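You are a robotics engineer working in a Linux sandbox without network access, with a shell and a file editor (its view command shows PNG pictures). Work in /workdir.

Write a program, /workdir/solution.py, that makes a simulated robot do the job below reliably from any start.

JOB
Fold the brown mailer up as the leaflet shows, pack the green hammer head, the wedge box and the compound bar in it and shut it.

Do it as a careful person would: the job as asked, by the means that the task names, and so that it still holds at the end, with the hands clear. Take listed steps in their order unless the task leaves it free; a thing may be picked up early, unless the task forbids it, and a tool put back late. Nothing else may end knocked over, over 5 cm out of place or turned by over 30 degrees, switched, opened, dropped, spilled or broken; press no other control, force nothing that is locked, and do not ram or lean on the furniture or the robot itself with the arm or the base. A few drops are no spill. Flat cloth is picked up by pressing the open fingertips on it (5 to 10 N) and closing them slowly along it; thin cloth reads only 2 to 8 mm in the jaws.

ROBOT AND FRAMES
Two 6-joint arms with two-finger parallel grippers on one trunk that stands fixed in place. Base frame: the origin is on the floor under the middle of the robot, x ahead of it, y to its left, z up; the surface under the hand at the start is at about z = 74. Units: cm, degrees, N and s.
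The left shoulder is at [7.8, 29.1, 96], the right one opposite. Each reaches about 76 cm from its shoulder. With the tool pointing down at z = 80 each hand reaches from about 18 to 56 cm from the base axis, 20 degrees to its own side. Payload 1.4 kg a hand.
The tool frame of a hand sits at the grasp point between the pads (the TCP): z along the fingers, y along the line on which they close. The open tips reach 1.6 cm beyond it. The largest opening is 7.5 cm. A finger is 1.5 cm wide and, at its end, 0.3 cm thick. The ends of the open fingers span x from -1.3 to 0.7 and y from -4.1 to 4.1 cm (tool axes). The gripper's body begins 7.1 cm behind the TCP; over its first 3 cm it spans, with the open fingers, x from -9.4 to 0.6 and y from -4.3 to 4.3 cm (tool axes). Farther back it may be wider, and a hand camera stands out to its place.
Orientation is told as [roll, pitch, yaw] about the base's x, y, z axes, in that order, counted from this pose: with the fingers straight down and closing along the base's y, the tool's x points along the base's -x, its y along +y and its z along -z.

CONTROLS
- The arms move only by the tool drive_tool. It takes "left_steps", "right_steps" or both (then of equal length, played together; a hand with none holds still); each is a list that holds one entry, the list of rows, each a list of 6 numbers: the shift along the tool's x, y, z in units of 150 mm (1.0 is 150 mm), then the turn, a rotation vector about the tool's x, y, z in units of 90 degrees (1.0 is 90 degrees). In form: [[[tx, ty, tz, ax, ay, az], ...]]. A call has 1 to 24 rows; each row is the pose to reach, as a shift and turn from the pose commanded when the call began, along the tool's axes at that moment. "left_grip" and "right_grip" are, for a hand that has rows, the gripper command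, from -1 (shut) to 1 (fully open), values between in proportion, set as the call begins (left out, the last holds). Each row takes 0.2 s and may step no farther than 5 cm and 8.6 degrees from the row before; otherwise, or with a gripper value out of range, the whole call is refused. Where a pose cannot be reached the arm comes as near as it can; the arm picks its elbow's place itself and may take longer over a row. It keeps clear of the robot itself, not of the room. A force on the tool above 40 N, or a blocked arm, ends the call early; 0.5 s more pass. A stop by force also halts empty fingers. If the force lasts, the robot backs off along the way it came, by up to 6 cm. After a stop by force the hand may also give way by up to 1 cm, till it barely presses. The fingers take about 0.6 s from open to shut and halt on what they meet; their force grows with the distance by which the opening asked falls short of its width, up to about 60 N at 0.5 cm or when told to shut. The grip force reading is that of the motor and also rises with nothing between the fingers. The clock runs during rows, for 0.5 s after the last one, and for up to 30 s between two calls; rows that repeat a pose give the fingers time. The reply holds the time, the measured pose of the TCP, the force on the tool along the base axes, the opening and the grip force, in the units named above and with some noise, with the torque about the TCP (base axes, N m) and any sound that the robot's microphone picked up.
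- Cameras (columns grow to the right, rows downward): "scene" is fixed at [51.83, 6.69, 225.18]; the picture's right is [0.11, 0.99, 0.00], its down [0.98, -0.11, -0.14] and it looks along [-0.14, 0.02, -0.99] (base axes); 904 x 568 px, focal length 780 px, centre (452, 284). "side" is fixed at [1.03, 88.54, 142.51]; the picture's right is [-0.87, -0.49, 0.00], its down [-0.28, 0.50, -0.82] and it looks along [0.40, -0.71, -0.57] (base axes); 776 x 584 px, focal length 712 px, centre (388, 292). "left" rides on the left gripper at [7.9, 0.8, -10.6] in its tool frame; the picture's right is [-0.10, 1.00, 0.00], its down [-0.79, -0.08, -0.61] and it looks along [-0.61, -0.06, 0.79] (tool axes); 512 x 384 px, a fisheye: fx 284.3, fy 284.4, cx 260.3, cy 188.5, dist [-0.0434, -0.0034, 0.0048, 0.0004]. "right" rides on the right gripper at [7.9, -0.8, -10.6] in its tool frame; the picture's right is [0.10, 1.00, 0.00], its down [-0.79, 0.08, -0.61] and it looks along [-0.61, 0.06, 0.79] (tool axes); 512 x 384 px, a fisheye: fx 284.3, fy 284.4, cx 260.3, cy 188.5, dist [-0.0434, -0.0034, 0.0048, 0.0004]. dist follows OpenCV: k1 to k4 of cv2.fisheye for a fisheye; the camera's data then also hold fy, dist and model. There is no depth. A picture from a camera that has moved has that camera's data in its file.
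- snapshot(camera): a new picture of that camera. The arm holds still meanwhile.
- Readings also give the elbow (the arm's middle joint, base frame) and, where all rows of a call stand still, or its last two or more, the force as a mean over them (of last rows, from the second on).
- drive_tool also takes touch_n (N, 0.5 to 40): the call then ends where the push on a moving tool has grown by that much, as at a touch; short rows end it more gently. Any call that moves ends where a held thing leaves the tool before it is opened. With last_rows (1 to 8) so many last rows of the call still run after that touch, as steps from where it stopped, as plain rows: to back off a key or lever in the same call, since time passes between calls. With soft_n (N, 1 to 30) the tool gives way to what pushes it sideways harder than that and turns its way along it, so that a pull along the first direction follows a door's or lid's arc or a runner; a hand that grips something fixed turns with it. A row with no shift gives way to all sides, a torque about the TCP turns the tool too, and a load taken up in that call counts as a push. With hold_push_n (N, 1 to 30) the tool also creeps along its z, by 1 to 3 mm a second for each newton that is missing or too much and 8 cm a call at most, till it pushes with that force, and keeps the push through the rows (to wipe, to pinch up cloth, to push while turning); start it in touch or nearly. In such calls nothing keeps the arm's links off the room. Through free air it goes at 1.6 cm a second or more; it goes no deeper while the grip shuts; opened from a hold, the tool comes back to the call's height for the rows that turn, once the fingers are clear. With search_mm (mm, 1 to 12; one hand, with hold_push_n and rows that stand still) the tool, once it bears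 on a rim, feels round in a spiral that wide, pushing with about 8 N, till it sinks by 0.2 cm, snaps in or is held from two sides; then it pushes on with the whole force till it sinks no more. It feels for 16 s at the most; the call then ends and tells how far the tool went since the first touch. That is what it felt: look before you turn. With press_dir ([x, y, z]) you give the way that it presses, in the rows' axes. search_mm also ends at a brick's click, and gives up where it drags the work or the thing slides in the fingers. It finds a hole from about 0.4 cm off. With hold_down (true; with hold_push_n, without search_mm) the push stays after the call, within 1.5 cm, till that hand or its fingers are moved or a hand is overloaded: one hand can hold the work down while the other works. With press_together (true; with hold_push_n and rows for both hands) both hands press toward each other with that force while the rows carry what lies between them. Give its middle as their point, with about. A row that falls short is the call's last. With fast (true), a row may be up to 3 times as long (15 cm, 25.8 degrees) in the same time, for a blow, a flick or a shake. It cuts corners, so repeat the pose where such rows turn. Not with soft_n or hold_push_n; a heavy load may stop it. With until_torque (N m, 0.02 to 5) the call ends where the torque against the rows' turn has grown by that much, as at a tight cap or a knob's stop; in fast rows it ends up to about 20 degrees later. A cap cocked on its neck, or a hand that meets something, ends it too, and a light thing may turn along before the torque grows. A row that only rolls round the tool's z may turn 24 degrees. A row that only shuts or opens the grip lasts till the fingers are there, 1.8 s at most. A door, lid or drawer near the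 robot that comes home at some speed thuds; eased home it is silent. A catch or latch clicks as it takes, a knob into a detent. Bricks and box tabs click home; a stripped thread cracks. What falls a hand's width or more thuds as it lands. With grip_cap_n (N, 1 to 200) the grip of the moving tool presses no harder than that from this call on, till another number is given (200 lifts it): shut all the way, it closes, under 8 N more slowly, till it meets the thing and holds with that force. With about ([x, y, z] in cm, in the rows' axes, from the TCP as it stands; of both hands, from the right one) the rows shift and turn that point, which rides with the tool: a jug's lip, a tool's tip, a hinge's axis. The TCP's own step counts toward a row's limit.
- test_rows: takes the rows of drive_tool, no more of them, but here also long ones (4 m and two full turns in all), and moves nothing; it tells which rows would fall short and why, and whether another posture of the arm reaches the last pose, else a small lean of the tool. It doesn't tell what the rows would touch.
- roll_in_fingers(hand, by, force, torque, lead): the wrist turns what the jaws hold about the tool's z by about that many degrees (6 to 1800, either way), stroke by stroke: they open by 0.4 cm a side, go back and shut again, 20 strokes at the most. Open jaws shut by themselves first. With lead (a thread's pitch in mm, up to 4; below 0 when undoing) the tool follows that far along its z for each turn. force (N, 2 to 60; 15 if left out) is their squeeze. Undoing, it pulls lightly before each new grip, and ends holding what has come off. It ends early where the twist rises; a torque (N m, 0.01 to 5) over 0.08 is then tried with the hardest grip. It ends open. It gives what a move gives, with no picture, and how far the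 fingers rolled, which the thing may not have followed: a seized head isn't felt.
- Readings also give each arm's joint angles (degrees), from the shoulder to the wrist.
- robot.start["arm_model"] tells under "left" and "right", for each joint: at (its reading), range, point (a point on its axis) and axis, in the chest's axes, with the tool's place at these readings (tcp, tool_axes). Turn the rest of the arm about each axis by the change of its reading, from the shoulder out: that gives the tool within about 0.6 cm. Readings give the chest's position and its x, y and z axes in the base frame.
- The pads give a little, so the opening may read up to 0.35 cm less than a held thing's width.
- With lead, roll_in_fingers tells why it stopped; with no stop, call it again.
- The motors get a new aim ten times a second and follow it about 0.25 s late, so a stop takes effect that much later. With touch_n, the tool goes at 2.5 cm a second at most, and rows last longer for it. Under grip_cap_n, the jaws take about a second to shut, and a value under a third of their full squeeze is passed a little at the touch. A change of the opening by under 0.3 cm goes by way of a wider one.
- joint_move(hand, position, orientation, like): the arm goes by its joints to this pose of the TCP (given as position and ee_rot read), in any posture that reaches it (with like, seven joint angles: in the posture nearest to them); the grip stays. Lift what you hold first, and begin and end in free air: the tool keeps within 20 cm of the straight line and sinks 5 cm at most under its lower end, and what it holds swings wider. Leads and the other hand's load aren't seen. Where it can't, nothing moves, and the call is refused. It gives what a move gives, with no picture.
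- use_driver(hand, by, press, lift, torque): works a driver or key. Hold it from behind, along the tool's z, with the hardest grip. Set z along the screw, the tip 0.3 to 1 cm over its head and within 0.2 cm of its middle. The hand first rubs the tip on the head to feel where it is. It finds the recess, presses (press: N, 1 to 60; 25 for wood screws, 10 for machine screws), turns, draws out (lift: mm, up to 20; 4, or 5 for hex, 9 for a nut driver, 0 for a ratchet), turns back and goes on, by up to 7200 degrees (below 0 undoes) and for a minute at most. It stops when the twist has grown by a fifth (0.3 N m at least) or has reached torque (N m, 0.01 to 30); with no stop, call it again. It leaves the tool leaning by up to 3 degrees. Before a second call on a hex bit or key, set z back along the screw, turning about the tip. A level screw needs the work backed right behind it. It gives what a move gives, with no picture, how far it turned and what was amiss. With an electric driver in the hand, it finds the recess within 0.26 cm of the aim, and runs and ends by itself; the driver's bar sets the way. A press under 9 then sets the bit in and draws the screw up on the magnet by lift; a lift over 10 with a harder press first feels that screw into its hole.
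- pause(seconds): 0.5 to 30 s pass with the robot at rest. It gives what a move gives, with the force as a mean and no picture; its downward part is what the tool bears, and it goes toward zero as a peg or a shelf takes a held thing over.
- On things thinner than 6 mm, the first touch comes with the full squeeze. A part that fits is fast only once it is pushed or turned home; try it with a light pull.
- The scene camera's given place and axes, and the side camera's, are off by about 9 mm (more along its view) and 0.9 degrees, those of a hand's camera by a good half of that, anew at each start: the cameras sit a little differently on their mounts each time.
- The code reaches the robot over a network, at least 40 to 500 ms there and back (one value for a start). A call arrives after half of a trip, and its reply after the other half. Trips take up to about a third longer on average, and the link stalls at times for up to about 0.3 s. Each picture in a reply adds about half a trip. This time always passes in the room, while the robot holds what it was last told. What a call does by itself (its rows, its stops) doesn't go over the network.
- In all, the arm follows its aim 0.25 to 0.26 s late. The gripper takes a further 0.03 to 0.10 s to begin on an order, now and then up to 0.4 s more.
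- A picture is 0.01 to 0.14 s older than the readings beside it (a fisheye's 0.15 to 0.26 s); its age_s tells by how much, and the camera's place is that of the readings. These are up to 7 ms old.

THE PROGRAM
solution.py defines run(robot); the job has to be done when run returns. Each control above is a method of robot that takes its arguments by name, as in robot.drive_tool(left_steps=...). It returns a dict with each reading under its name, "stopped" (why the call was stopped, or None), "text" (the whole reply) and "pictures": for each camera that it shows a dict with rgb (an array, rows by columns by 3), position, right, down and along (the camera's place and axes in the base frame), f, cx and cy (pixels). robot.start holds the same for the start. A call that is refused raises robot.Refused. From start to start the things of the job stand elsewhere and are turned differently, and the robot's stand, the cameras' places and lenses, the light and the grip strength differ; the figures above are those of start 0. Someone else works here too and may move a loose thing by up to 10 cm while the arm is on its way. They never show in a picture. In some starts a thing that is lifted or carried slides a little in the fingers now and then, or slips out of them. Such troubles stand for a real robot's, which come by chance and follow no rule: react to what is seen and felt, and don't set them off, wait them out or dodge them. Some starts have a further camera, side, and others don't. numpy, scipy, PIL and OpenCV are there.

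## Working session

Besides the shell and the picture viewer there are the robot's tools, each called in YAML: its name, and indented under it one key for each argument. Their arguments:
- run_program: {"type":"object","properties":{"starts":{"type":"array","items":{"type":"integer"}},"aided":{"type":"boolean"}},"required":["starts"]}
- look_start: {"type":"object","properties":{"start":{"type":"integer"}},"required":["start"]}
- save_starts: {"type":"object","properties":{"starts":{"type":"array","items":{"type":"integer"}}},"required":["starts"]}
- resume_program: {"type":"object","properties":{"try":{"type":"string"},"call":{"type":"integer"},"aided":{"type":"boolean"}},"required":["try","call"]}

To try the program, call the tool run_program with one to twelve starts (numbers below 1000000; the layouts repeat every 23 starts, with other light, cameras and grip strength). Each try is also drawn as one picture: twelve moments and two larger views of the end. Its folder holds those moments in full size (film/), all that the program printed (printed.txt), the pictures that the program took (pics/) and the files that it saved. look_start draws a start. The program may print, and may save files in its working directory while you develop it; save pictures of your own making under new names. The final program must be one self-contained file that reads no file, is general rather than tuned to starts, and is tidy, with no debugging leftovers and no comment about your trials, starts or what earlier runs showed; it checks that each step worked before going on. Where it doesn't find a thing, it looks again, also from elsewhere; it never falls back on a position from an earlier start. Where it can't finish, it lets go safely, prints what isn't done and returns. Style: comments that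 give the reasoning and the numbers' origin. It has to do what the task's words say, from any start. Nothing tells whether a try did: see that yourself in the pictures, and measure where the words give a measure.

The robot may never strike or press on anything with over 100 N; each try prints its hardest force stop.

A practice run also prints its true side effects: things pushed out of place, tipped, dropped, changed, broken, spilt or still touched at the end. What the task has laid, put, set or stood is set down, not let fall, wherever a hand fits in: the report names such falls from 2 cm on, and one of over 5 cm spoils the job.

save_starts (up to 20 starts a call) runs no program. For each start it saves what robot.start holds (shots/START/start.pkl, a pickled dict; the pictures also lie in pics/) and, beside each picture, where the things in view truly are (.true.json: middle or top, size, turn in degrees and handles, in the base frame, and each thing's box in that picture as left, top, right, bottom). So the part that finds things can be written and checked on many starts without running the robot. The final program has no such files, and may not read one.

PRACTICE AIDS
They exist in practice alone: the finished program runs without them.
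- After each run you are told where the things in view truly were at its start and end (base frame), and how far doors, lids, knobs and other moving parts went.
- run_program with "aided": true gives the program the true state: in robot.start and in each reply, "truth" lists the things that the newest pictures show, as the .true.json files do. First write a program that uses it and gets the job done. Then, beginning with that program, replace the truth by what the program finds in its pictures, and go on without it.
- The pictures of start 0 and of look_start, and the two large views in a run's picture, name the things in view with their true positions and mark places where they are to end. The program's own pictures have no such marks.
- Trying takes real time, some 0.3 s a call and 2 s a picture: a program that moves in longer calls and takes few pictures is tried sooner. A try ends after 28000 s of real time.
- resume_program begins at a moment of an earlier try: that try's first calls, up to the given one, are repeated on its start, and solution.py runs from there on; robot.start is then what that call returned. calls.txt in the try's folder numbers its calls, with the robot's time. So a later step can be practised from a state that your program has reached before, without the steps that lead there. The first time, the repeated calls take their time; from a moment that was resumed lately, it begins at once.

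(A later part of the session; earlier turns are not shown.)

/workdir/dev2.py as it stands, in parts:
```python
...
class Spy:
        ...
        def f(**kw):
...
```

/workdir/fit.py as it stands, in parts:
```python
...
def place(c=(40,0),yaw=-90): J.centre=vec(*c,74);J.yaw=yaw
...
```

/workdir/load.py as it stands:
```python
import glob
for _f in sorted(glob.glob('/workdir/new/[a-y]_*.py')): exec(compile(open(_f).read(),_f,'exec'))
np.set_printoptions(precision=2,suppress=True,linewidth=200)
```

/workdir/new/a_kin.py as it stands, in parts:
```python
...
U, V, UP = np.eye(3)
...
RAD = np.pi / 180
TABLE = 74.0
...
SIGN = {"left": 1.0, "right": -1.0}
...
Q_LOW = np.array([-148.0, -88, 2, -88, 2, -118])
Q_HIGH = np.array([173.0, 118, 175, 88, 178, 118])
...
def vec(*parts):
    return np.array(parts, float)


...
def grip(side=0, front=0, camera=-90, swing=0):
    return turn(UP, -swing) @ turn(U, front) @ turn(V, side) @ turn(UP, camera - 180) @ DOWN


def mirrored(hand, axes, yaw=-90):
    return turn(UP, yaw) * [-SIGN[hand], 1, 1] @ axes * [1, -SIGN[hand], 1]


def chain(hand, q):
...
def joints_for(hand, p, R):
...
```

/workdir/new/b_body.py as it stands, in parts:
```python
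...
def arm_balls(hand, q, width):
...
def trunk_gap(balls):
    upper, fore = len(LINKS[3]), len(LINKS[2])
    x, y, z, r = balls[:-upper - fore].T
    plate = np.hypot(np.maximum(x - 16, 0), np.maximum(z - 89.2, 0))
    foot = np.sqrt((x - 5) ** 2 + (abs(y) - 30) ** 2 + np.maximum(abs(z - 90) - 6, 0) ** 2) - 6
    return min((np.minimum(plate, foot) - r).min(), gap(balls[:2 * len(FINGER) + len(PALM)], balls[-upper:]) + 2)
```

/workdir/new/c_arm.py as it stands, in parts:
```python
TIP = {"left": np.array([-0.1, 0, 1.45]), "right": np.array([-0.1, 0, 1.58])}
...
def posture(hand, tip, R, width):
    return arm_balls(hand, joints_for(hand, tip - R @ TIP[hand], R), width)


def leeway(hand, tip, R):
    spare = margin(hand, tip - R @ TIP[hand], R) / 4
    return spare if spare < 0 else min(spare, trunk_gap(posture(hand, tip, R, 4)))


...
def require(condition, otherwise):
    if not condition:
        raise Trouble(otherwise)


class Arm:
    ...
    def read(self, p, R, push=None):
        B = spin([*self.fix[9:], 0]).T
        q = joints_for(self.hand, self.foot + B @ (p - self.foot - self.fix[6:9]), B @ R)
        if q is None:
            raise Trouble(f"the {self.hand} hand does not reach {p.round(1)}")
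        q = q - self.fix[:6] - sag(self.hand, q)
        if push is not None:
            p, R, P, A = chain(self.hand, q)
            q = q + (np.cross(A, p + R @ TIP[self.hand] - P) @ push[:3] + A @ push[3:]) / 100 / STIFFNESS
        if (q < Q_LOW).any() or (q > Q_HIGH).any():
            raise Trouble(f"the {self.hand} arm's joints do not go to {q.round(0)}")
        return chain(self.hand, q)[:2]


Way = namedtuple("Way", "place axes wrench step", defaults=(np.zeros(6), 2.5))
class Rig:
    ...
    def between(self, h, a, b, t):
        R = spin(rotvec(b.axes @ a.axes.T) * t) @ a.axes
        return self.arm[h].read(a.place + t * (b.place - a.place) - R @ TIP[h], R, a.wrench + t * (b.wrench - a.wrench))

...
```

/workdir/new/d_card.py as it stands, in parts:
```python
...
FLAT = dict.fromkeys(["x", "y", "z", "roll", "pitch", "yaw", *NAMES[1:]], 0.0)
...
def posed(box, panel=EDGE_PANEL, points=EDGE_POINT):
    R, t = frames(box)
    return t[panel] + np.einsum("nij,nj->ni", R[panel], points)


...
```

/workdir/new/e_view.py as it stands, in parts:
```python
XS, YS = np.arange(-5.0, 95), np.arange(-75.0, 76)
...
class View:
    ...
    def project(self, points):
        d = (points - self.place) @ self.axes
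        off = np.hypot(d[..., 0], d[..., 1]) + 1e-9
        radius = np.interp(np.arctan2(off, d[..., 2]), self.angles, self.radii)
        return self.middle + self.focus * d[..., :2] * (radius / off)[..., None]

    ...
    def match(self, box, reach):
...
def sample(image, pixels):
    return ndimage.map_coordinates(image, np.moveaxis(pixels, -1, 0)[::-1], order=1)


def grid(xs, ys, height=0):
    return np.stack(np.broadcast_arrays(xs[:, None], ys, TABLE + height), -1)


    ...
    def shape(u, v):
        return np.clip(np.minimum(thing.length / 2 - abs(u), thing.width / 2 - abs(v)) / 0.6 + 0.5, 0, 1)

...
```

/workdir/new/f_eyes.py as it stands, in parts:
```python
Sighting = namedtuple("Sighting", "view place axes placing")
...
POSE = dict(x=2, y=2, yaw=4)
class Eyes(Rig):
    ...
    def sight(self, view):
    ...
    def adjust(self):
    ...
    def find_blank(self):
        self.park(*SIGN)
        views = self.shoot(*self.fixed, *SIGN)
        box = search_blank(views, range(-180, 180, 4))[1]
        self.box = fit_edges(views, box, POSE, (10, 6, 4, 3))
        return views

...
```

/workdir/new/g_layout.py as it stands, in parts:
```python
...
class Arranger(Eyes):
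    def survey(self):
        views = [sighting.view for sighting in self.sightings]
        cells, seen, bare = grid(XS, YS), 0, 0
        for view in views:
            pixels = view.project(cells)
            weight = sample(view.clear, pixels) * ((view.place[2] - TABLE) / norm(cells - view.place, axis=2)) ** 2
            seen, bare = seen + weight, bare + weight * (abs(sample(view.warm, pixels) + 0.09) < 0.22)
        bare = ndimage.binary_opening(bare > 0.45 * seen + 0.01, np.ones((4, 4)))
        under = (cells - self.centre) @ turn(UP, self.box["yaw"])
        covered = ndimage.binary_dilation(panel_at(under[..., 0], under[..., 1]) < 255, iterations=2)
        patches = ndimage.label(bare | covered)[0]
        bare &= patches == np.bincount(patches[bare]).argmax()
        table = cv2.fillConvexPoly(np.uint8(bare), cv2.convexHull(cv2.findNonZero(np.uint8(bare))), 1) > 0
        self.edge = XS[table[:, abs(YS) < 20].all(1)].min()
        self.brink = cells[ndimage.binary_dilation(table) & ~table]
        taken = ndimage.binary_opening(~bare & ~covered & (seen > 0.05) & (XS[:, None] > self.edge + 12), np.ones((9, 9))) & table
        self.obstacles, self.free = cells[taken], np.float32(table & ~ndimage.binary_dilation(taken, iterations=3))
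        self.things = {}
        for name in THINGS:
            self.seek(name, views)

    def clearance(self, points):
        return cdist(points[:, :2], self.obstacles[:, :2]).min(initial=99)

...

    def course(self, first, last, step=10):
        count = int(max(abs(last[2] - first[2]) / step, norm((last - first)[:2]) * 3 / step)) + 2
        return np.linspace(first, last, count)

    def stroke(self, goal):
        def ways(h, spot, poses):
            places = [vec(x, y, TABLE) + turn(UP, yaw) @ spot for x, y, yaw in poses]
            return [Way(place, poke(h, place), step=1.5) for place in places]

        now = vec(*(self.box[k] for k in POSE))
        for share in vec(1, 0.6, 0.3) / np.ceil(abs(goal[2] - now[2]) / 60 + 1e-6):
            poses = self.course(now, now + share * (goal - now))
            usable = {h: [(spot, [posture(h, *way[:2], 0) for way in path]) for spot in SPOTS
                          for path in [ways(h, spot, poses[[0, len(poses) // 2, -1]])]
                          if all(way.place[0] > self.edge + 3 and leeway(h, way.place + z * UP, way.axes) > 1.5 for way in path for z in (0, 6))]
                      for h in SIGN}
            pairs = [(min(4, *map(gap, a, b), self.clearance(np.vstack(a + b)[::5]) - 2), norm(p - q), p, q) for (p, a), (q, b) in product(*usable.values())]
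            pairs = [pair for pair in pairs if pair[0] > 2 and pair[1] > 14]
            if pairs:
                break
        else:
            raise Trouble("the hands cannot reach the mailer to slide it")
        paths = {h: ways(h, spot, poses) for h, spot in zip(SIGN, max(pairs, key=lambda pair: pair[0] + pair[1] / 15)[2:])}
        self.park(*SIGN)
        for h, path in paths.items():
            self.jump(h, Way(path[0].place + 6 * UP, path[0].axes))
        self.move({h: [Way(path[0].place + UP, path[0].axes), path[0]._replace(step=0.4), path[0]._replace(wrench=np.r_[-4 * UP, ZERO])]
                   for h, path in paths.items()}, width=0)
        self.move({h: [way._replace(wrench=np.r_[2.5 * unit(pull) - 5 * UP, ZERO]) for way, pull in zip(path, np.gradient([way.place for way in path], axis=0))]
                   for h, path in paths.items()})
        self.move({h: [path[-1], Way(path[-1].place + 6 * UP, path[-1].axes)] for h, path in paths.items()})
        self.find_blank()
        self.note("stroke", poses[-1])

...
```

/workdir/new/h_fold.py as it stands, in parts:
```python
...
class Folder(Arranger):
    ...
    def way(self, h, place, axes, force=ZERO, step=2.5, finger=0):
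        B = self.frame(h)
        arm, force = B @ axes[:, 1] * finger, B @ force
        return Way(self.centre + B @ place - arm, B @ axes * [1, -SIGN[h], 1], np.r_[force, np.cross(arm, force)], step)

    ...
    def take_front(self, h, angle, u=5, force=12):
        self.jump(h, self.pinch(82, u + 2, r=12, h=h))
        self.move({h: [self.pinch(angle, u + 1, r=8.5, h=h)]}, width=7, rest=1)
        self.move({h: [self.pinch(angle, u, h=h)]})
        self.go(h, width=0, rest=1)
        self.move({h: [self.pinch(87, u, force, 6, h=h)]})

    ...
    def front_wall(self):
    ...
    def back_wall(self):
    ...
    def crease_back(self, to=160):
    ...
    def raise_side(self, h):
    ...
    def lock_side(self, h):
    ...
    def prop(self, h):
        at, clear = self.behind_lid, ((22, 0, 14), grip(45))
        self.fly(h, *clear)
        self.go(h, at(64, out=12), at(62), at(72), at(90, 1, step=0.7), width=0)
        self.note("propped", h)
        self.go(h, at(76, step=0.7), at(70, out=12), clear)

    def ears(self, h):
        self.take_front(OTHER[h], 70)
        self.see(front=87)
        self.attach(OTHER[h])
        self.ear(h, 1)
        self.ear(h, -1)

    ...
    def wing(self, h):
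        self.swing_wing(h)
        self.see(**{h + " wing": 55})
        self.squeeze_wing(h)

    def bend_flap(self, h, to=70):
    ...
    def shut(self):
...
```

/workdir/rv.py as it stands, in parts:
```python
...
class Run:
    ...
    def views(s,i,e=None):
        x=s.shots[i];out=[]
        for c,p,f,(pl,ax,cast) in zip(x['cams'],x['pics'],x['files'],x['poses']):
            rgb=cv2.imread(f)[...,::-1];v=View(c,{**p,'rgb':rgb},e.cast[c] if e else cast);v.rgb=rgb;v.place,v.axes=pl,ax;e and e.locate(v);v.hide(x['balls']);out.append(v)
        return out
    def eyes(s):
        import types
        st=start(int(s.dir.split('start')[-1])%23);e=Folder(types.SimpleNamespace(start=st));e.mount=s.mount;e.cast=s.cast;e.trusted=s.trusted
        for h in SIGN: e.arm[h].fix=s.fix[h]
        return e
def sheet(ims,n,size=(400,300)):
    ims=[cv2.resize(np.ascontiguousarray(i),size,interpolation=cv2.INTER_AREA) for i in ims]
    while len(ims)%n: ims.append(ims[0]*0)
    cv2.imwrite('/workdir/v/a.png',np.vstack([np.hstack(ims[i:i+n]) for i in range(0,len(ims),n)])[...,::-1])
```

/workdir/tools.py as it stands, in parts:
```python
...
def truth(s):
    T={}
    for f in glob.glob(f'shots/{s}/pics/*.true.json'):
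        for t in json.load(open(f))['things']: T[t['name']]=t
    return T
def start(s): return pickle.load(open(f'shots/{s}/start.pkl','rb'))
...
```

```bash
cd /workdir && cat > kin2.py <<'E'
import traceback
exec(open('load.py').read());np.set_printoptions(precision=1,suppress=True,linewidth=200)
class K(Folder):
    def __init__(s,**box):
        s.arm={h:Arm(h) for h in SIGN};s.box={**FLAT,**box};s.aim={h:Way(vec(34,30*SIGN[h],96),mirrored(h,grip(30,14))) for h in SIGN};s.w=dict(left=0,right=0);s.rec=[];s.clicks=0;s.obstacles=np.zeros((0,3))
    def tip(s,h): return s.aim[h][:2]
    def load(s,h): return s.aim[h].wrench[:3]+1e-6
    def opening(s,h): return 6.7 if 5<s.w[h]<5.6 else s.w[h] or .2
    def note(s,*a): pass
    def see(s,*a,**k): s.box.update(k)
    def mark(s,h,a,b):
        tag=[f.name+':%d'%f.lineno for f in traceback.extract_stack() if f.name not in('mark','move','jump','go','fly','trace','hold','lift')][-1]
        try: q=joints_for(h,*s.between(h,a,b,1));B=arm_balls(h,q,s.w[h]);s.rec.append((tag,min((q-Q_LOW).min(),(Q_HIGH-q).min()),trunk_gap(B),h,B))
        except Trouble: s.rec.append((tag,-9,9,h,None))
    def jump(s,h,w): s.mark(h,w,w);s.aim[h]=w
    def move(s,paths,width=None,**k):
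        for h,p in paths.items():
            if width is not None: s.w[h]=width
            for w in p: s.jump(h,w)
def scan(f,xs,ys,yaws,**box):
    for yaw in yaws:
        print('yaw',yaw,'y:',ys)
        for x in xs:
            row=[]
            for y in ys:
                k=K(x=x,y=y,yaw=yaw,**box);f(k);a=min(k.rec,key=lambda r:r[1]);b=min(k.rec,key=lambda r:r[2]);row.append('%3.0f/%4.1f'%(a[1],b[2]))
            print(x,*row,a[0],b[0])
E
cat > q3.py <<'E'
from kin2 import *
print('front');scan(lambda k:k.front_wall(),(38,40,42,44,46),(-12,-8,-4,0,4),(-110,-98,-86))
print('back');scan(lambda k:(k.back_wall(),k.crease_back(158)),(34,36,38,40,42),(-12,-8,-4,0,4),(-120,-110,-100))
print('sides');scan(lambda k:(k.ears('right'),k.raise_side('right'),k.prop('left'),k.lock_side('right')),(36,38,40,42,44),(-9,-6,-3,0,3,6,9),(-97,-90,-83))
print('wings');scan(lambda k:(k.take_front('left',86),k.wing('right'),k.bend_flap('right')),(36,38,40,42),(-9,-6,-3,0,3,6,9),(-90,),back=90)
print('shut');scan(lambda k:(k.shut()),(34,36,38,40,42),(-9,-6,-3,0,3,6,9),(-90,),back=90,flap=38)
E
time python3 q3.py
```

```text
front
yaw -110 y: (-12, -8, -4, 0, 4)
38  -9/-0.2  -9/-0.1  -9/-0.0  -9/-0.0  -9/-0.0 front_wall:144 front_wall:124
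40  -9/ 1.8  -9/ 1.8  -9/ 1.9  -9/ 1.9  -9/ 2.0 front_wall:144 front_wall:128
42  -9/ 3.7  -9/ 3.8  -9/ 3.8  -9/ 3.9  -9/ 3.9 front_wall:144 front_wall:128
44  -9/ 5.7  -9/ 5.7  -9/ 5.8  -9/ 5.8  -9/ 5.9 nip:91 front_wall:128
46  -9/ 7.2  -9/ 7.3  -9/ 7.4  -9/ 7.6  -9/ 7.7 nip:91 front_wall:128
yaw -98 y: (-12, -8, -4, 0, 4)
38  -9/ 0.4  -9/ 0.5   3/ 0.6   6/ 0.6   7/ 0.7 front_wall:144 front_wall:128
40  -9/ 2.4  -9/ 2.4  -9/ 2.5  -9/ 2.6   1/ 2.6 front_wall:144 front_wall:128
42  -9/ 4.3  -9/ 4.4  -9/ 4.5  -9/ 4.5  -9/ 4.6 front_wall:144 front_wall:128
44  -9/ 6.3  -9/ 6.4  -9/ 6.4  -9/ 6.5  -9/ 6.5 nip:91 front_wall:128
46  -9/ 7.9  -9/ 7.8  -9/ 7.8  -9/ 7.9  -9/ 8.0 nip:91 front_wall:128
yaw -86 y: (-12, -8, -4, 0, 4)
38   6/ 1.8  11/ 1.9  17/ 2.0  20/ 2.0  14/ 2.0 nip:91 front_wall:128
40  10/ 3.7  14/ 3.8  18/ 3.9  16/ 4.0   8/ 4.0 nip:91 front_wall:128
42  -9/ 5.7   7/ 5.8  11/ 5.9  11/ 5.9  -9/ 6.0 nip:91 front_wall:128
44  -9/ 7.7  -9/ 7.8   0/ 7.8   3/ 7.7  -9/ 7.7 nip:91 front_wall:128
46  -9/ 9.0  -9/ 9.0  -9/ 9.0  -9/ 9.0  -9/ 9.0 nip:91 nip:91
back
yaw -120 y: (-12, -8, -4, 0, 4)
34  21/ 1.4  21/ 1.4  21/ 1.4  21/ 1.5  20/ 1.5 crease_back:186 crease_back:193
36  21/ 3.4  21/ 3.4  21/ 3.4  19/ 3.5  16/ 3.5 crease_back:186 crease_back:193
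38  19/ 5.4  18/ 5.4  17/ 5.5  14/ 5.5  11/ 5.5 crease_back:186 crease_back:193
40  10/ 7.4  11/ 7.5  10/ 7.5   8/ 7.5   5/ 7.5 crease_back:186 crease_back:193
42  -9/ 9.0  -9/ 9.0  -9/ 9.0  -9/ 9.0  -9/ 9.0 crease_back:186 crease_back:186
yaw -110 y: (-12, -8, -4, 0, 4)
34  20/ 6.9  21/ 6.9  21/ 6.9  21/ 6.9  21/ 6.9 park:47 crease_back:193
36  18/ 8.9  21/ 8.9  21/ 8.9  21/ 8.9  21/ 8.9 park:47 crease_back:193
38  17/ 9.7  21/ 9.7  21/ 9.7  21/ 9.7  21/ 9.7 park:47 park:47
40  -9/ 9.0  20/ 9.7  21/ 9.7  21/ 9.7  19/ 9.7 crease_back:191 park:47
42  -9/ 9.0  -9/ 9.0  18/ 9.7  16/ 9.7  11/ 9.7 crease_back:191 park:47
yaw -100 y: (-12, -8, -4, 0, 4)
34  -9/ 6.7  14/ 6.7  21/ 6.7  21/ 6.7  21/ 6.7 park:47 tilt:155
36  -9/ 8.7  -9/ 8.7  17/ 8.7  21/ 8.7  19/ 8.7 crease_back:191 tilt:155
38  -9/ 9.0  -9/ 8.8  -9/ 9.0  -9/ 9.0  -9/ 9.0 back_wall:169 back_wall:169
40  -9/ 9.0  -9/ 8.8  -9/ 9.0  -9/ 9.0  -9/ 9.0 back_wall:167 back_wall:167
42  -9/ 9.0  -9/ 9.0  -9/ 8.7  -9/ 9.0  -9/ 9.0 back_wall:167 back_wall:167
sides
yaw -97 y: (-9, -6, -3, 0, 3, 6, 9)
36  -9/-1.1  -9/-1.1  -9/-1.0  -9/-1.0  -9/-1.0  -9/-1.0  -9/-0.9 prop:268 ear:208
38  -9/ 0.2  -9/ 0.2  -9/ 0.2  -9/ 0.2  -9/ 0.2  -9/ 0.2  -9/ 0.2 prop:268 ear:208
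40  -9/ 2.1  -9/ 2.1  -9/ 2.1  -9/ 2.1  -9/ 2.1  -9/ 2.1  -9/ 2.2 prop:268 ear:208
42  -9/ 4.0  -9/ 4.0  -9/ 4.0  -9/ 4.0  -9/ 4.0  -9/ 4.0  -9/ 4.0 prop:267 ear:208
44  -9/ 5.8  -9/ 5.8  -9/ 5.8  -9/ 5.8  -9/ 5.9  -9/ 5.9  -9/ 5.9 prop:267 ear:208
yaw -90 y: (-9, -6, -3, 0, 3, 6, 9)
36  -9/-0.4  -9/-0.4  -9/-0.4  -9/-0.4  -9/-0.4  -9/-0.4  -9/-0.4 lock_side:248 ear:208
38  -9/ 1.5  -9/ 1.5  -9/ 1.5  -9/ 1.5  -9/ 1.5  -9/ 1.5  -9/ 1.5 prop:268 ear:208
40  -9/ 3.5  -9/ 3.5  -9/ 3.5  -9/ 3.5  -9/ 3.5  -9/ 3.5  -9/ 3.5 prop:268 ear:208
42  -9/ 5.5  -9/ 5.5  -9/ 5.5  -9/ 5.5  -9/ 5.5  -9/ 5.5  -9/ 5.5 prop:268 ear:208
44  -9/ 7.5  -9/ 7.5  -9/ 7.5  -9/ 7.5  -9/ 7.5  -9/ 7.5  -9/ 7.5 ear:208 ear:208
yaw -83 y: (-9, -6, -3, 0, 3, 6, 9)
36  -9/ 1.1  -9/ 1.1  -9/ 1.1  -9/ 1.1  -9/ 1.1  -9/ 1.2  -9/ 1.2 lock_side:248 ear:208
38  -9/ 3.1  -9/ 3.1  -9/ 3.1  -9/ 3.1  -9/ 3.1  -9/ 3.1  -9/ 3.1 lock_side:248 ear:208
40  -9/ 5.1  -9/ 5.1  -9/ 5.1  -9/ 5.1  -9/ 5.1  -9/ 5.1  -9/ 5.1 ear:208 ear:208
42  -9/ 7.1  -9/ 7.1  -9/ 7.1  -9/ 7.1  -9/ 7.1  -9/ 7.1  -9/ 7.1 ear:207 ear:208
44  -9/ 9.0  -9/ 9.0  -9/ 9.0  -9/ 9.0  -9/ 9.0  -9/ 9.0  -9/ 9.0 ear:207 ear:207
wings
yaw -90 y: (-9, -6, -3, 0, 3, 6, 9)
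36   0/ 6.2   8/ 6.2  16/ 6.2  21/ 6.2  23/ 6.2  25/ 6.2  27/ 6.3 squeeze_wing:347 swing_wing:333
38  -9/ 8.1   6/ 8.1  13/ 8.1  20/ 8.1  23/ 8.1  25/ 8.1  27/ 8.1 squeeze_wing:347 swing_wing:333
40  -9/ 9.0   3/10.0  10/10.0  17/10.0  23/10.0  24/10.0  27/10.0 squeeze_wing:347 swing_wing:333
42  -9/ 9.0  -9/ 9.0   7/11.9  13/11.9  19/11.9  24/11.9  26/11.9 squeeze_wing:347 swing_wing:333
shut
yaw -90 y: (-9, -6, -3, 0, 3, 6, 9)
34  21/ 3.5  21/ 3.6  21/ 3.7  21/ 3.7  21/ 3.8  13/ 3.8   6/ 3.9 shut:404 shut:421
36  21/ 5.4  21/ 5.5  21/ 5.6  21/ 5.6  17/ 5.7  10/ 5.8   2/ 5.8 shut:404 shut:421
38  20/ 7.3  21/ 7.4  21/ 7.5  21/ 7.6  13/ 7.6   5/ 7.7  -9/ 7.8 shut:404 shut:421
40  17/ 9.3  21/ 9.3  21/ 9.4  16/ 9.5   8/ 9.6  -9/ 9.0  -9/ 9.0 shut:404 shut:404
42  14/ 9.7  18/ 9.7  18/ 9.7   9/ 9.7  -9/ 9.0  -9/ 9.0  -9/ 9.0 shut:404 shut:404
real	0m21.607s
user	0m21.682s
sys	0m0.118s
```

```bash
cd /workdir && python3 - <<'E'
p='kin2.py';s=open(p).read()
s=s.replace("class K(","QL,QH=Q_LOW.copy(),Q_HIGH.copy();Q_LOW-=50;Q_HIGH+=50\nclass K(").replace("min((q-Q_LOW).min(),(Q_HIGH-q).min())","min((q-QL).min(),(QH-q).min())").replace("(tag,-9,9","(tag,-99,9").replace("trunk_gap(B),h,B))","trunk_gap(B),h,B,q))")
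s+='''
def lines(f,**box):
    k=K(**box);f(k);d={}
    for r in k.rec: d.setdefault(r[0],[]).append(r)
    for t,v in d.items():
        a=min(v,key=lambda r:r[1]);g=min(r[2] for r in v)
        if a[1]<12 or g<3: print(t,'%.0f %.1f'%(a[1],g),a[3],a[-1])
'''
open(p,'w').write(s)
E
cat > q3.py <<'E'
from kin2 import *
lines(lambda k:k.front_wall(),x=40,y=-3,yaw=-90)
lines(lambda k:(k.ears('right'),k.raise_side('right'),k.prop('left'),k.lock_side('right')),x=40,y=0,yaw=-90)
print('front');scan(lambda k:k.front_wall(),(38,40,42,44),(-12,-8,-4,0,4),(-98,-92,-86,-80))
print('sides');scan(lambda k:(k.ears('right'),k.raise_side('right'),k.lock_side('right')),(38,40,42),(-9,-6,-3,0,3,6,9),(-97,-90,-83))
E
time python3 q3.py; sed -n '144p;248p;267,268p' new/h_fold.py
```

```text
front_wall:144 11 13.8 left [ 29.4  70.   56.   77.1  47.1 -58.8]
lock_side:248 -99 6.1 right None
lock_side:249 -99 9.0 right None
lock_side:251 -99 9.0 right None
seat:257 -99 9.0 right None
seat:259 -99 9.0 right None
seat:260 -99 9.0 right None
front
yaw -98 y: (-12, -8, -4, 0, 4)
38 -99/ 0.4  -3/ 0.5   3/ 0.6   6/ 0.6   7/ 0.7 front_wall:144 front_wall:128
40 -99/ 2.4 -99/ 2.4  -7/ 2.5  -1/ 2.6   1/ 2.6 front_wall:144 front_wall:128
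42 -99/ 4.3 -99/ 4.4 -99/ 4.5 -12/ 4.5  -7/ 4.6 front_wall:144 front_wall:128
44 -99/ 6.3 -99/ 6.4 -99/ 6.4 -99/ 6.5 -99/ 6.5 nip:91 front_wall:128
yaw -92 y: (-12, -8, -4, 0, 4)
38   4/ 1.0  11/ 1.1  14/ 1.2  14/ 1.2  14/ 1.3 front_wall:144 front_wall:128
40 -99/ 3.0   1/ 3.0   7/ 3.1   8/ 3.2   9/ 3.2 front_wall:144 front_wall:128
42 -99/ 4.9 -99/ 5.0  -4/ 5.1   1/ 5.1   2/ 5.2 nip:91 front_wall:128
44 -99/ 6.9 -99/ 7.0 -99/ 7.0 -13/ 7.1 -99/ 7.1 nip:91 front_wall:128
yaw -86 y: (-12, -8, -4, 0, 4)
38   6/ 1.8  11/ 1.9  17/ 2.0  20/ 2.0  14/ 2.0 nip:91 front_wall:128
40  10/ 3.7  14/ 3.8  18/ 3.9  16/ 4.0   8/ 4.0 nip:91 front_wall:128
42 -99/ 5.7   7/ 5.8  11/ 5.9  11/ 5.9  -2/ 6.0 nip:91 front_wall:128
44 -99/ 7.7 -99/ 7.8   0/ 7.8   3/ 7.7 -99/ 7.7 nip:91 front_wall:128
yaw -80 y: (-12, -8, -4, 0, 4)
38   8/ 2.4  11/ 2.4  16/ 2.4  18/ 2.4  12/ 2.4 nip:91 front_wall:128
40  12/ 4.4  15/ 4.4  19/ 4.4  14/ 4.4   5/ 4.4 nip:91 front_wall:128
42  17/ 6.4  19/ 6.4  15/ 6.4   9/ 6.4  -8/ 6.4 nip:91 front_wall:128
44 -99/ 8.4  13/ 8.4  10/ 8.4   1/ 8.4 -99/ 8.4 nip:91 front_wall:128
sides
yaw -97 y: (-9, -6, -3, 0, 3, 6, 9)
38  11/-0.2  10/-0.0  10/ 0.1  10/ 0.2  10/ 0.2   9/ 0.2   5/ 0.2 ear:210 ear:208
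40  16/ 1.7  15/ 1.8  15/ 2.0  14/ 2.1  14/ 2.1  11/ 2.1   6/ 2.2 ear:210 ear:208
42  19/ 3.5  20/ 3.6  20/ 3.8  19/ 3.9  16/ 4.0  12/ 4.0   8/ 4.0 ear:210 ear:208
yaw -90 y: (-9, -6, -3, 0, 3, 6, 9)
38  14/ 0.8  18/ 1.0  18/ 1.1  18/ 1.3  19/ 1.4  17/ 1.5  14/ 1.5 ear:210 ear:208
40   9/ 2.7  15/ 2.8  19/ 2.9  23/ 3.1  22/ 3.2  18/ 3.3  15/ 3.5 ear:210 seat:257
42   2/ 4.5   9/ 4.6  14/ 4.8  18/ 4.9  22/ 5.0  20/ 5.1  16/ 5.3 ear:210 seat:257
yaw -83 y: (-9, -6, -3, 0, 3, 6, 9)
38  -1/ 1.9   5/ 2.0  10/ 2.1  14/ 2.3  17/ 2.4  20/ 2.5  18/ 2.7 take_front:104 seat:257
40 -99/ 3.7 -99/ 3.8 -99/ 4.0 -99/ 4.1   7/ 4.2 -99/ 4.3 -99/ 4.5 ear:208 seat:257
42 -99/ 5.6 -99/ 5.7 -99/ 5.8 -99/ 5.9 -99/ 6.0 -99/ 6.2 -99/ 6.3 ear:207 seat:257
        self.move({h: [self.pinch(a, 5, 4, 30, h=h) for a in stages(90, 131, 7)]})
        self.trace(h, *[at(90, a, 5.8) for a in stages(95, 128, 11)], width=5.8)
        self.fly(h, *clear)
        self.go(h, at(64, out=12), at(62), at(72), at(90, 1, step=0.7), width=0)
real	0m12.973s
user	0m13.026s
sys	0m0.116s
```

```bash
cd /workdir && cat tools.py | head -30; cat fake.py | cut -c1-220; python3 -c "
from tools import *
print([t for t in truth(16) if 'mailer' not in t['name']] if isinstance(truth(16),list) else {k:v for k,v in truth(16).items() if 'mailer' not in k})" | cut -c1-1500
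```

```text
import json,pickle,glob,numpy as np,cv2
np.set_printoptions(precision=2,suppress=True,linewidth=200)
def truth(s):
    T={}
    for f in glob.glob(f'shots/{s}/pics/*.true.json'):
        for t in json.load(open(f))['things']: T[t['name']]=t
    return T
def start(s): return pickle.load(open(f'shots/{s}/start.pkl','rb'))
def project(p,X):
    d=np.asarray(X,float)-np.asarray(p['position'])
    x=d@np.asarray(p['right']);y=d@np.asarray(p['down']);z=d@np.asarray(p['along'])
    if p.get('model')=='fisheye':
        r=np.hypot(x,y)+1e-9;th=np.arctan2(r,z);k=p['dist']
        td=th*(1+k[0]*th**2+k[1]*th**4+k[2]*th**6+k[3]*th**8)
        return np.stack([p['cx']+p['f']*td*x/r,p['cy']+p['fy']*td*y/r],-1)
    return np.stack([p['cx']+p['f']*x/z,p['cy']+p['f']*y/z],-1)
def rect(p,c,yaw,ext=(-28,28,-16,34),res=20,z=74.3):
    u=np.arange(ext[0],ext[1],1/res);v=np.arange(ext[3],ext[2],-1/res)
    U,V=np.meshgrid(u,v);a=np.radians(yaw)
    X=np.stack([c[0]+U*np.cos(a)-V*np.sin(a),c[1]+U*np.sin(a)+V*np.cos(a),U*0+z],-1)
    q=project(p,X).astype(np.float32)
    return cv2.remap(p['rgb'],q[...,0],q[...,1],cv2.INTER_CUBIC)
"""kinematic smoke test: start pictures, ideal arms"""
from tools import *
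import sys
g={};exec(open('solution.py').read(),g);globals().update({k:v for k,v in g.items() if k not in('__builtins__',)})
class Fake:
    class Refused(Exception):pass
    def __init__(s,n): s.start=start(n);s.r={k:v for k,v in s.start.items() if k!='pictures'};s.r['text']=''
    def snapshot(s,camera): return dict(text='',pictures=s.start['pictures'])
    def joint_move(s,hand,position,orientation): s.r[hand+'_position']=position;s.r[hand+'_ee_rot']=orientation;return dict(s.r)
    def drive_tool(s,**k):
        for h in SIGN:
            if h+'_steps' in k:
                r=np.array(k[h+'_steps'][0][-1]);R=from_rpy(s.r[h+'_ee_rot']);s.r[h+'_position']=s.r[h+'_position']+R@r[:3]*15;s.r[h+'_ee_rot']=to_rpy(R@spin(r[3:]*90))
        return dict(s.r)
for n in map(int,sys.argv[1:]):
    g['search_thing']=search_thing;print('==',n);d=Dev(Spy(Fake(n)));v=d.find_blank();d.placings.append([d.box[k] for k in POSE]);[d.sight(x) for x in v];d.adjust();d.survey();print(d.edge,len(d.obstacles));d.holds=lambd
    g['search_thing']=lambda v,t,xs,ys,f:(1,xs.mean(),ys.mean(),d.things[nm][1])
    for nm in THINGS:
        if not d.aside(*d.things[nm]): d.set_aside(nm);print(d.things[nm])
    def fb(): pass
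    d.find_blank=fb;nt=d.note
    def note(*a):
        if a[0]=='stroke': d.box.update(zip(POSE,a[1]))
        nt(*a)
    d.note=note
    try: d.lay_out(vec(max(38,d.edge+16),-3,-98))
    except Trouble as e: print('TROUBLE',e)
{'green hammer head': {'name': 'green hammer head', 'centre': [31.5, 29.5, 75.1], 'size': [2.2, 8.4, 2.2], 'yaw': 26.0, 'tilt': 0, 'foot_top_z': [74.0, 76.2], 'box': [412, 72, 472, 131]}, 'wedge box': {'name': 'wedge box', 'centre': [47.1, -33.7, 74.9], 'size': [6.0, 4.0, 1.8], 'yaw': 126.0, 'tilt': 0, 'foot_top_z': [74.0, 75.8], 'box': [66, 224, 95, 258]}, 'compound bar': {'name': 'compound bar', 'centre': [34.7, -41.2, 74.9], 'size': [7.5, 3.2, 1.8], 'yaw': -51.0, 'tilt': 0, 'foot_top_z': [74.0, 75.8], 'box': [18, 176, 37, 215]}}
```

```bash
cd /workdir && cat > q4.py <<'E'
from rv import *
import types
O={}
for n in range(23):
    st=start(n);d=Folder(types.SimpleNamespace(start=st,snapshot=lambda camera:st));d.park=lambda *a:0;d.note=lambda *a:0;d.seek=lambda *a:0
    v=d.find_blank();d.placings.append([d.box[k] for k in POSE]);[d.sight(x) for x in v];d.adjust();d.survey();O[n]=d.obstacles,d.edge
    up=dict(front=70,back=79)
    print(n,d.edge,*['%.1f'%d.clearance(posed({**FLAT,**e,**dict(zip(POSE,p))})) for p,e in (((40,-5,-86),{}),((40,-8,-86),{}),((38,-3,-110),{}),((38,-7,-110),{}),((40,0,-90),up),((40,-3,-90),up))])
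pickle.dump(O,open('v/obst.pkl','wb'))
E
python3 q4.py 2>&1 | tail -24
```

```text
0 14.0 17.5 19.2 13.5 16.8 14.3 15.7
1 22.0 0.1 0.1 4.7 5.1 17.1 17.2
2 -5.0 3.8 3.6 0.1 0.1 8.6 8.6
3 18.0 19.2 16.2 21.5 17.5 24.4 21.4
4 13.0 0.1 0.3 2.6 6.4 10.2 10.7
5 -5.0 4.5 4.5 2.4 3.4 9.6 9.6
6 23.0 12.3 12.5 10.8 14.1 11.8 12.9
7 18.0 16.5 19.5 13.4 16.6 14.3 15.7
8 22.0 14.5 17.1 17.8 19.6 20.9 22.4
9 6.0 8.7 11.4 12.7 16.1 21.1 21.9
10 27.0 10.7 13.1 16.1 18.9 25.8 26.5
11 27.0 16.4 19.3 17.4 19.8 20.6 21.3
12 21.0 0.2 0.2 0.6 0.3 3.4 0.5
13 28.0 7.8 10.5 11.9 15.3 20.1 20.9
14 16.0 9.6 11.9 15.0 17.1 19.1 19.8
15 18.0 15.7 18.6 12.7 16.0 14.0 15.2
16 17.0 3.5 6.5 2.6 4.2 5.3 7.0
17 18.0 10.9 13.6 15.0 16.4 17.9 19.1
18 21.0 3.7 6.2 9.4 11.8 20.0 20.7
19 0.0 21.2 24.1 20.5 23.4 21.9 23.2
20 -1.0 19.3 20.2 19.2 21.5 21.3 22.3
21 22.0 9.7 11.9 13.5 17.0 20.7 21.7
22 20.0 16.2 13.2 18.5 14.5 21.4 18.4
```

```bash
cd /workdir && cat > q5.py <<'E'
from rv import *
import sys
ims=[]
for d in sorted(sum((glob.glob('runs/'+a) for a in sys.argv[1:]),[])):
    r=Run(d[5:]);e=r.eyes();v=r.views(0,e)[0];g=grid(np.arange(-5,95,.4),np.arange(-75,76,.4));q=v.project(g).astype(np.float32);im=cv2.remap(v.rgb,q[...,0],q[...,1],1);im=np.uint8(255*(im/255)**.6)
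    for P,c in((r.obstacles,(255,0,0)),(r.brink,(0,255,255)),(posed({**FLAT,'x':40,'y':-5,'yaw':-86}),(0,255,0))):
        for p in P: cv2.circle(im,(int((p[1]+75)/.4),int((p[0]+5)/.4)),0,c,-1)
    cv2.putText(im,d[9:],(3,14),0,.5,(255,255,0));ims.append(im)
sheet(ims,4,(378,250))
E
python3 q5.py "050_*"
```

```text
(no output)
```

View /workdir/v/a.png

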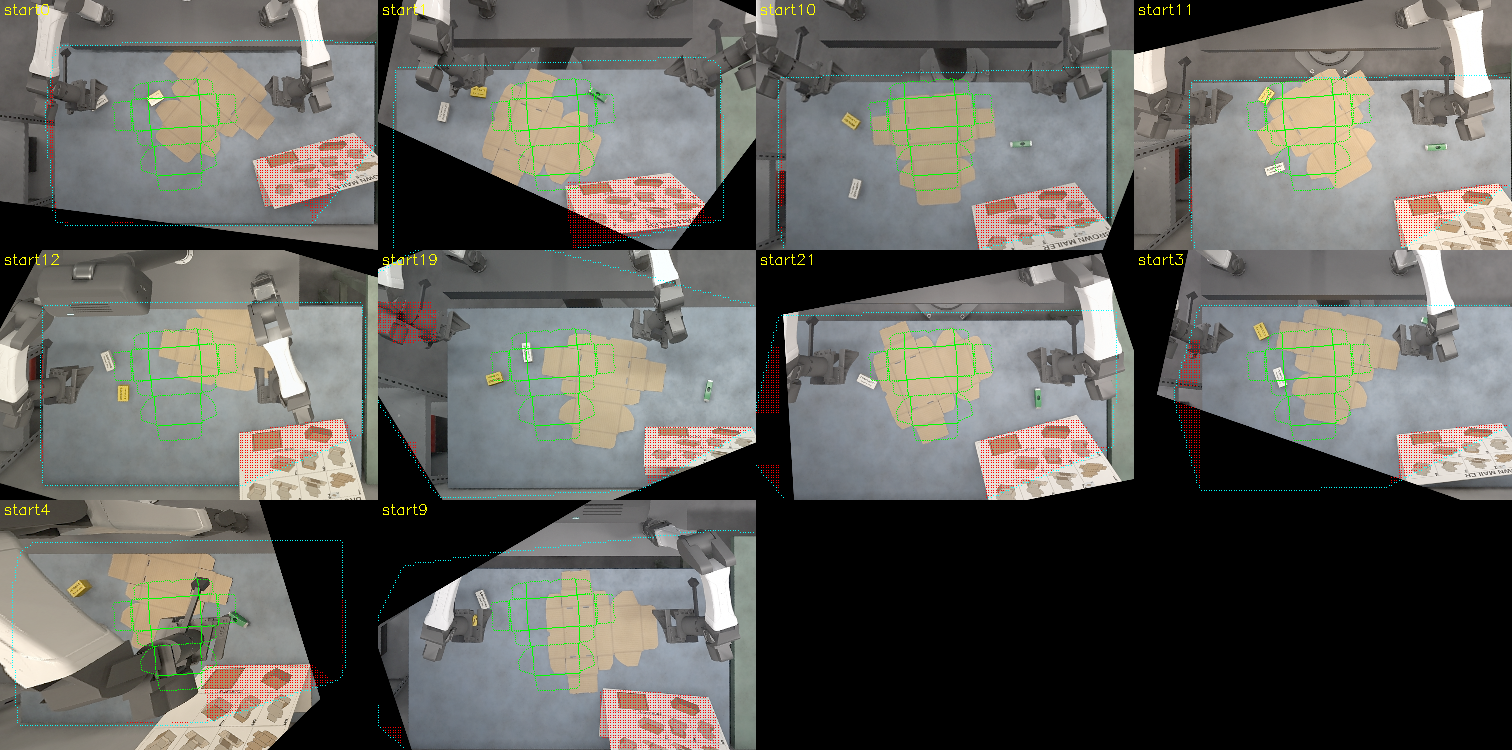

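```bash
cd /workdir && cat > q6.py <<'E'
from rv import *
ims=[]
for s in (4,9,19,1,21):
    r=Run('050_start%d'%s);e=r.eyes();cal=[i for i,x in enumerate(r.shots) if 'calibrate' in x['tag'] and x['clock']<60][:-1]
    vs=sum((r.views(i,e) for i in cal),[]);cells=grid(XS,YS);S=1e-3;W=Lg=Q=0
    for v in vs:
        px=v.project(cells);w=sample(v.clear,px)*((v.place[2]-TABLE)/norm(cells-v.place,axis=2))**2;warm=sample(v.warm,px);l=sample(v.light,px)
        m=(w>.05)&(abs(warm+.09)<.22)&(XS[:,None]>28)&(XS[:,None]<70)&(abs(YS)<45);S=S+w;W=W+w*(warm-np.median(warm[m]));Lg=Lg+w*(l-np.median(l[m]))
    ims.append([np.uint8(np.clip(np.dstack([a]*3),0,255)) for a in (128+W/S*500,128+Lg/S*150,S*60)])
sheet([i[k] for k in range(3) for i in ims],5,(302,200))
E
python3 q6.py
```

```text
(no output)
```

View /workdir/v/a.png

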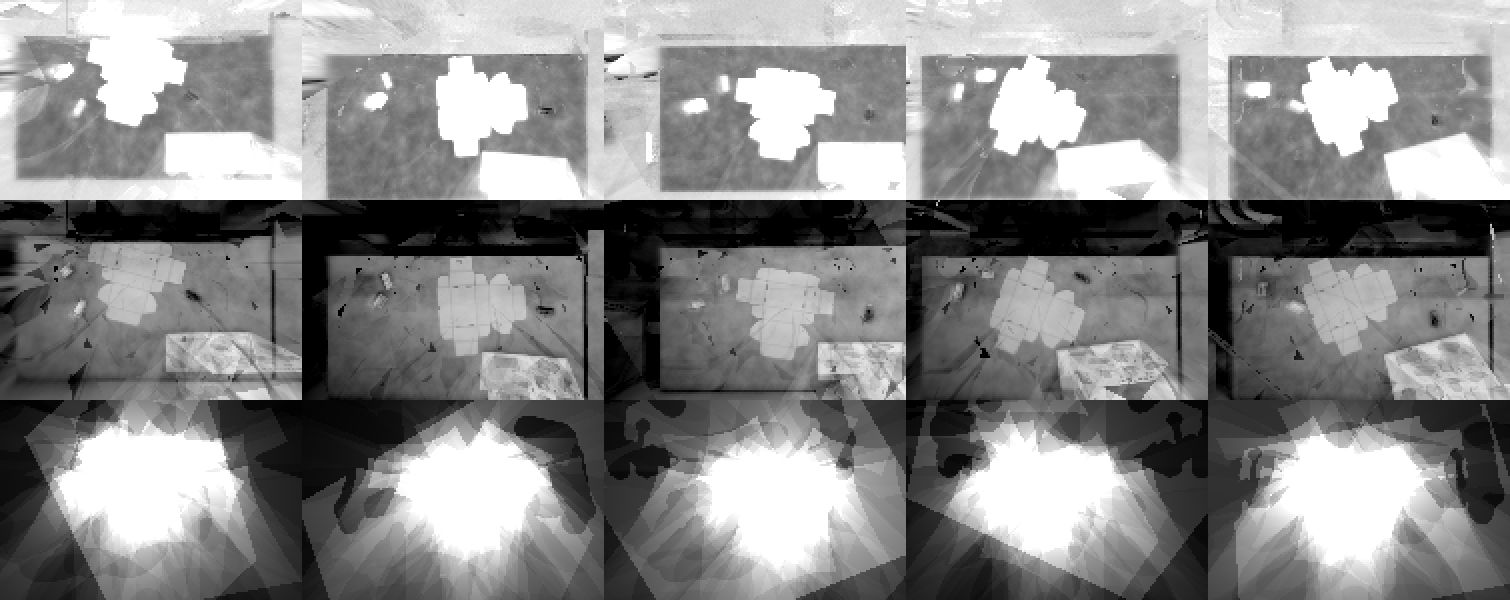

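```bash
cd /workdir && python3 - <<'E'
p='new/g_layout.py';s=open(p).read()
a=s.index("        cells, seen, bare = grid");b=s.index("        under = (cells")
s=s[:a]+'''        cells, seen, warmth = grid(XS, YS), 0, 0
        for view in views:
            pixels = view.project(cells)
            weight = sample(view.clear, pixels) * ((view.place[2] - TABLE) / norm(cells - view.place, axis=2)) ** 2
            warm = sample(view.warm, pixels)
            around = (weight > 0.05) & (warm < 0.2) & (norm(cells - (48, 0, TABLE), axis=2) < 35)
            seen, warmth = seen + weight, warmth + weight * (warm - np.median(warm[around]))
        bare = ndimage.binary_opening(warmth < 0.1 * seen - 0.001, np.ones((4, 4)))
'''+s[b:]
s=s.replace("for path in [ways(h, spot, poses[[0, len(poses) // 2, -1]])]","for path in [ways(h, spot, poses)]").replace("[posture(h, *way[:2], 0) for way in path]","[posture(h, *path[k][:2], 0) for k in (0, len(path) // 2, -1)]")
s=s.replace("leeway(h, way.place + z * UP, way.axes) > 1.5 for way in path for z in (0, 6))","leeway(h, way.place + off, way.axes) > 1.5 for way in path for off in (1.5 * U, 6 * UP))")
s=s.replace("    def course(self","""    def station(self, x, y, yaw):
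        def worth(pose):
            return min(self.clearance(posed({**self.box, **dict(zip(POSE, pose))})), 3) - 0.3 * (x - pose[0]) - 0.1 * (y - pose[1])

        return max((vec(x - nearer, y - aside, yaw) for nearer in (0, 1) for aside in range(7)), key=worth)

    def course(self""")
open(p,'w').write(s)

p='new/c_arm.py';s=open(p).read()
a=s.index("        if (q < Q_LOW).any()");b=s.index("        return chain(self.hand, q)[:2]")
s=s[:a]+'''        inside = np.clip(q, Q_LOW + 1, Q_HIGH - 1)
        require(abs(q - inside).max() < 15, f"the {self.hand} arm's joints do not go to {q.round(0)}")
        if (q != inside).any():
            p, R = chain(self.hand, q)[:2]
            q, tip = inside, p + R @ TIP[self.hand]
            for _ in range(3):
                p, R, P, A = chain(self.hand, q)
                q[:3] += np.linalg.solve(np.cross(A, tip - P)[:3].T, tip - p - R @ TIP[self.hand]) / RAD
'''+s[b:]
open(p,'w').write(s)
E
cat > q6.py <<'E'
from rv import *
for s,true in {0:13, 1:23, 10:27.5, 11:27, 12:18.5, 19:18, 21:23, 3:18, 4:16.5, 9:22.5}.items():
    r=Run('050_start%d'%s);e=r.eyes();cal=[i for i,x in enumerate(r.shots) if 'calibrate' in x['tag'] and x['clock']<60][:-1]
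    e.sightings=[Sighting(v,0,0,0) for v in sum((r.views(i,e) for i in cal),[])];e.box.update(zip(POSE,r.placings[0]));e.seek=lambda *a:0;e.survey()
    B=e.brink[abs(e.brink[:,0]-40)<1];print(s,true,e.edge,B[:,1].min(),B[:,1].max(),len(e.obstacles),e.station(39,-4,-85),e.station(38,-3,-110))
E
python3 q6.py; python3 - <<'E'
import pickle
L=pickle.load(open('/workdir/runs/050_start3/log.pkl','rb'))
print(L[-1][2]['text']);print(L[-1][2]['stopped'])
E
```

```text
0 13 13.0 -63.0 -63.0 951 [ 39.  -4. -85.] [  38.   -3. -110.]
1 23 22.0 -68.0 62.0 1036 [ 39.  -4. -85.] [  38.   -3. -110.]
10 27.5 28.0 -66.0 67.0 743 [ 39.  -4. -85.] [  38.   -3. -110.]
11 27 27.0 -56.0 -56.0 577 [ 39.  -4. -85.] [  38.   -3. -110.]
12 18.5 18.0 -59.0 71.0 644 [ 39.  -4. -85.] [  38.   -3. -110.]
19 18 18.0 -48.0 -48.0 533 [ 39.  -4. -85.] [  38.   -3. -110.]
21 23 23.0 -66.0 67.0 842 [ 39.  -4. -85.] [  38.   -3. -110.]
3 18 18.0 -49.0 -49.0 441 [ 39.  -4. -85.] [  38.   -3. -110.]
4 16.5 13.0 -68.0 62.0 737 [ 38. -10. -85.] [  38.   -4. -110.]
9 22.5 22.0 -75.0 68.0 1146 [ 39.  -4. -85.] [  38.   -3. -110.]
clock: 183.9
left_position: [33.68, 31.11, 97.13]
left_ee_rot: [-27.7, -15.8, -2.9]
left_ft_force: [0.8, -1.3, 0.2]
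left_moment: [0.01, 0.0, 0.02]
left_gripper_width: 0.03
left_grip_force: 43.4
left_joint angles: [-17.3, 4.3, 0.0, 105.1, 66.2, 58.7, -22.9]
left_elbow: [9.88, 31.41, 122.04]
right_position: [27.84, -4.93, 76.78]
right_ee_rot: [10.4, 2.2, 83.3]
right_ft_force: [-0.8, 0.3, 0.4]
right_moment: [-0.06, -0.03, -0.02]
right_gripper_width: 6.51
right_grip_force: 0.1
right_joint angles: [49.4, 42.6, 0.0, 98.0, 47.0, 82.5, -34.2]
right_elbow: [18.84, -14.96, 115.04]
right joints allow a turn about the tool's z of: [160.0, -80.0]
chest position: [-0.0, 0.01, 95.99]
chest axes: [[1.0, 0.0, 0.0], [0.0, 1.0, 0.0], [0.0, 0.0, 1.0]]
stops so far: 1, the hardest at 40 N
stopped in row 2 (right hand): the force on the tool passed its limit at 40 N (the readings are from after the stop); the commanded pose is now the measured one
stopped in row 2 (right hand): the force on the tool passed its limit at 40 N (the readings are from after the stop); the commanded pose is now the measured one
```

```bash
cd /workdir && sed -i 's/for aside in range(7)/for aside in range(9)/' new/g_layout.py && cat >> rv.py <<'E'
def crop(v,box,size=(400,300),draw=(),pad=15):
    px=v.project(posed(box));lo=np.maximum(px.min(0)-pad,0);hi=np.minimum(px.max(0)+pad,v.rgb.shape[1::-1]);k=min(size/np.maximum(hi-lo,20));M=np.array([[k,0,-k*lo[0]],[0,k,-k*lo[1]]])
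    im=cv2.warpAffine(v.rgb,M,size,flags=cv2.INTER_CUBIC);im=np.uint8(np.clip(im*(200/max(20,np.percentile(im,98))),0,255))
    for b,c in draw:
        m=v.match(b,3)
        for p in v.project(posed(b,m.panel,m.point)): cv2.circle(im,tuple(((p-lo)*k).round().astype(int).tolist()),1,c,-1)
    return im
E
cat > q7.py <<'E'
from rv import *
ims=[]
for s,ks in ((4,(0,4,8,10)),):
    r=Run('050_start%d'%s);S=[i for i,x in enumerate(r.shots) if 'gauge' in x]
    for k in ks:
        for v in r.views(S[k]): ims.append(crop(v,r.shots[S[k]]['gauge']))
sheet(ims,4)
E
python3 q7.py
```

```text
Traceback (most recent call last):
  File "/workdir/q7.py", line 6, in <module>
    for v in r.views(S[k]): ims.append(crop(v,r.shots[S[k]]['gauge']))
                                       ~~~~^^^^^^^^^^^^^^^^^^^^^^^^^^
  File "/workdir/rv.py", line 24, in crop
    px=v.project(posed(box));lo=np.maximum(px.min(0)-pad,0);hi=np.minimum(px.max(0)+pad,v.rgb.shape[1::-1]);k=min(size/np.maximum(hi-lo,20));M=np.array([[k,0,-k*lo[0]],[0,k,-k*lo[1]]])
                 ~~~~~^^^^^
  File "/workdir/new/d_card.py", line 76, in posed
    R, t = frames(box)
           ~~~~~~^^^^^
  File "/workdir/new/d_card.py", line 66, in frames
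    R = {"floor": turn(U, box["roll"]) @ turn(V, box["pitch"]) @ turn(UP, box["yaw"])}
                          ~~~^^^^^^^^
KeyError: 'roll'
```

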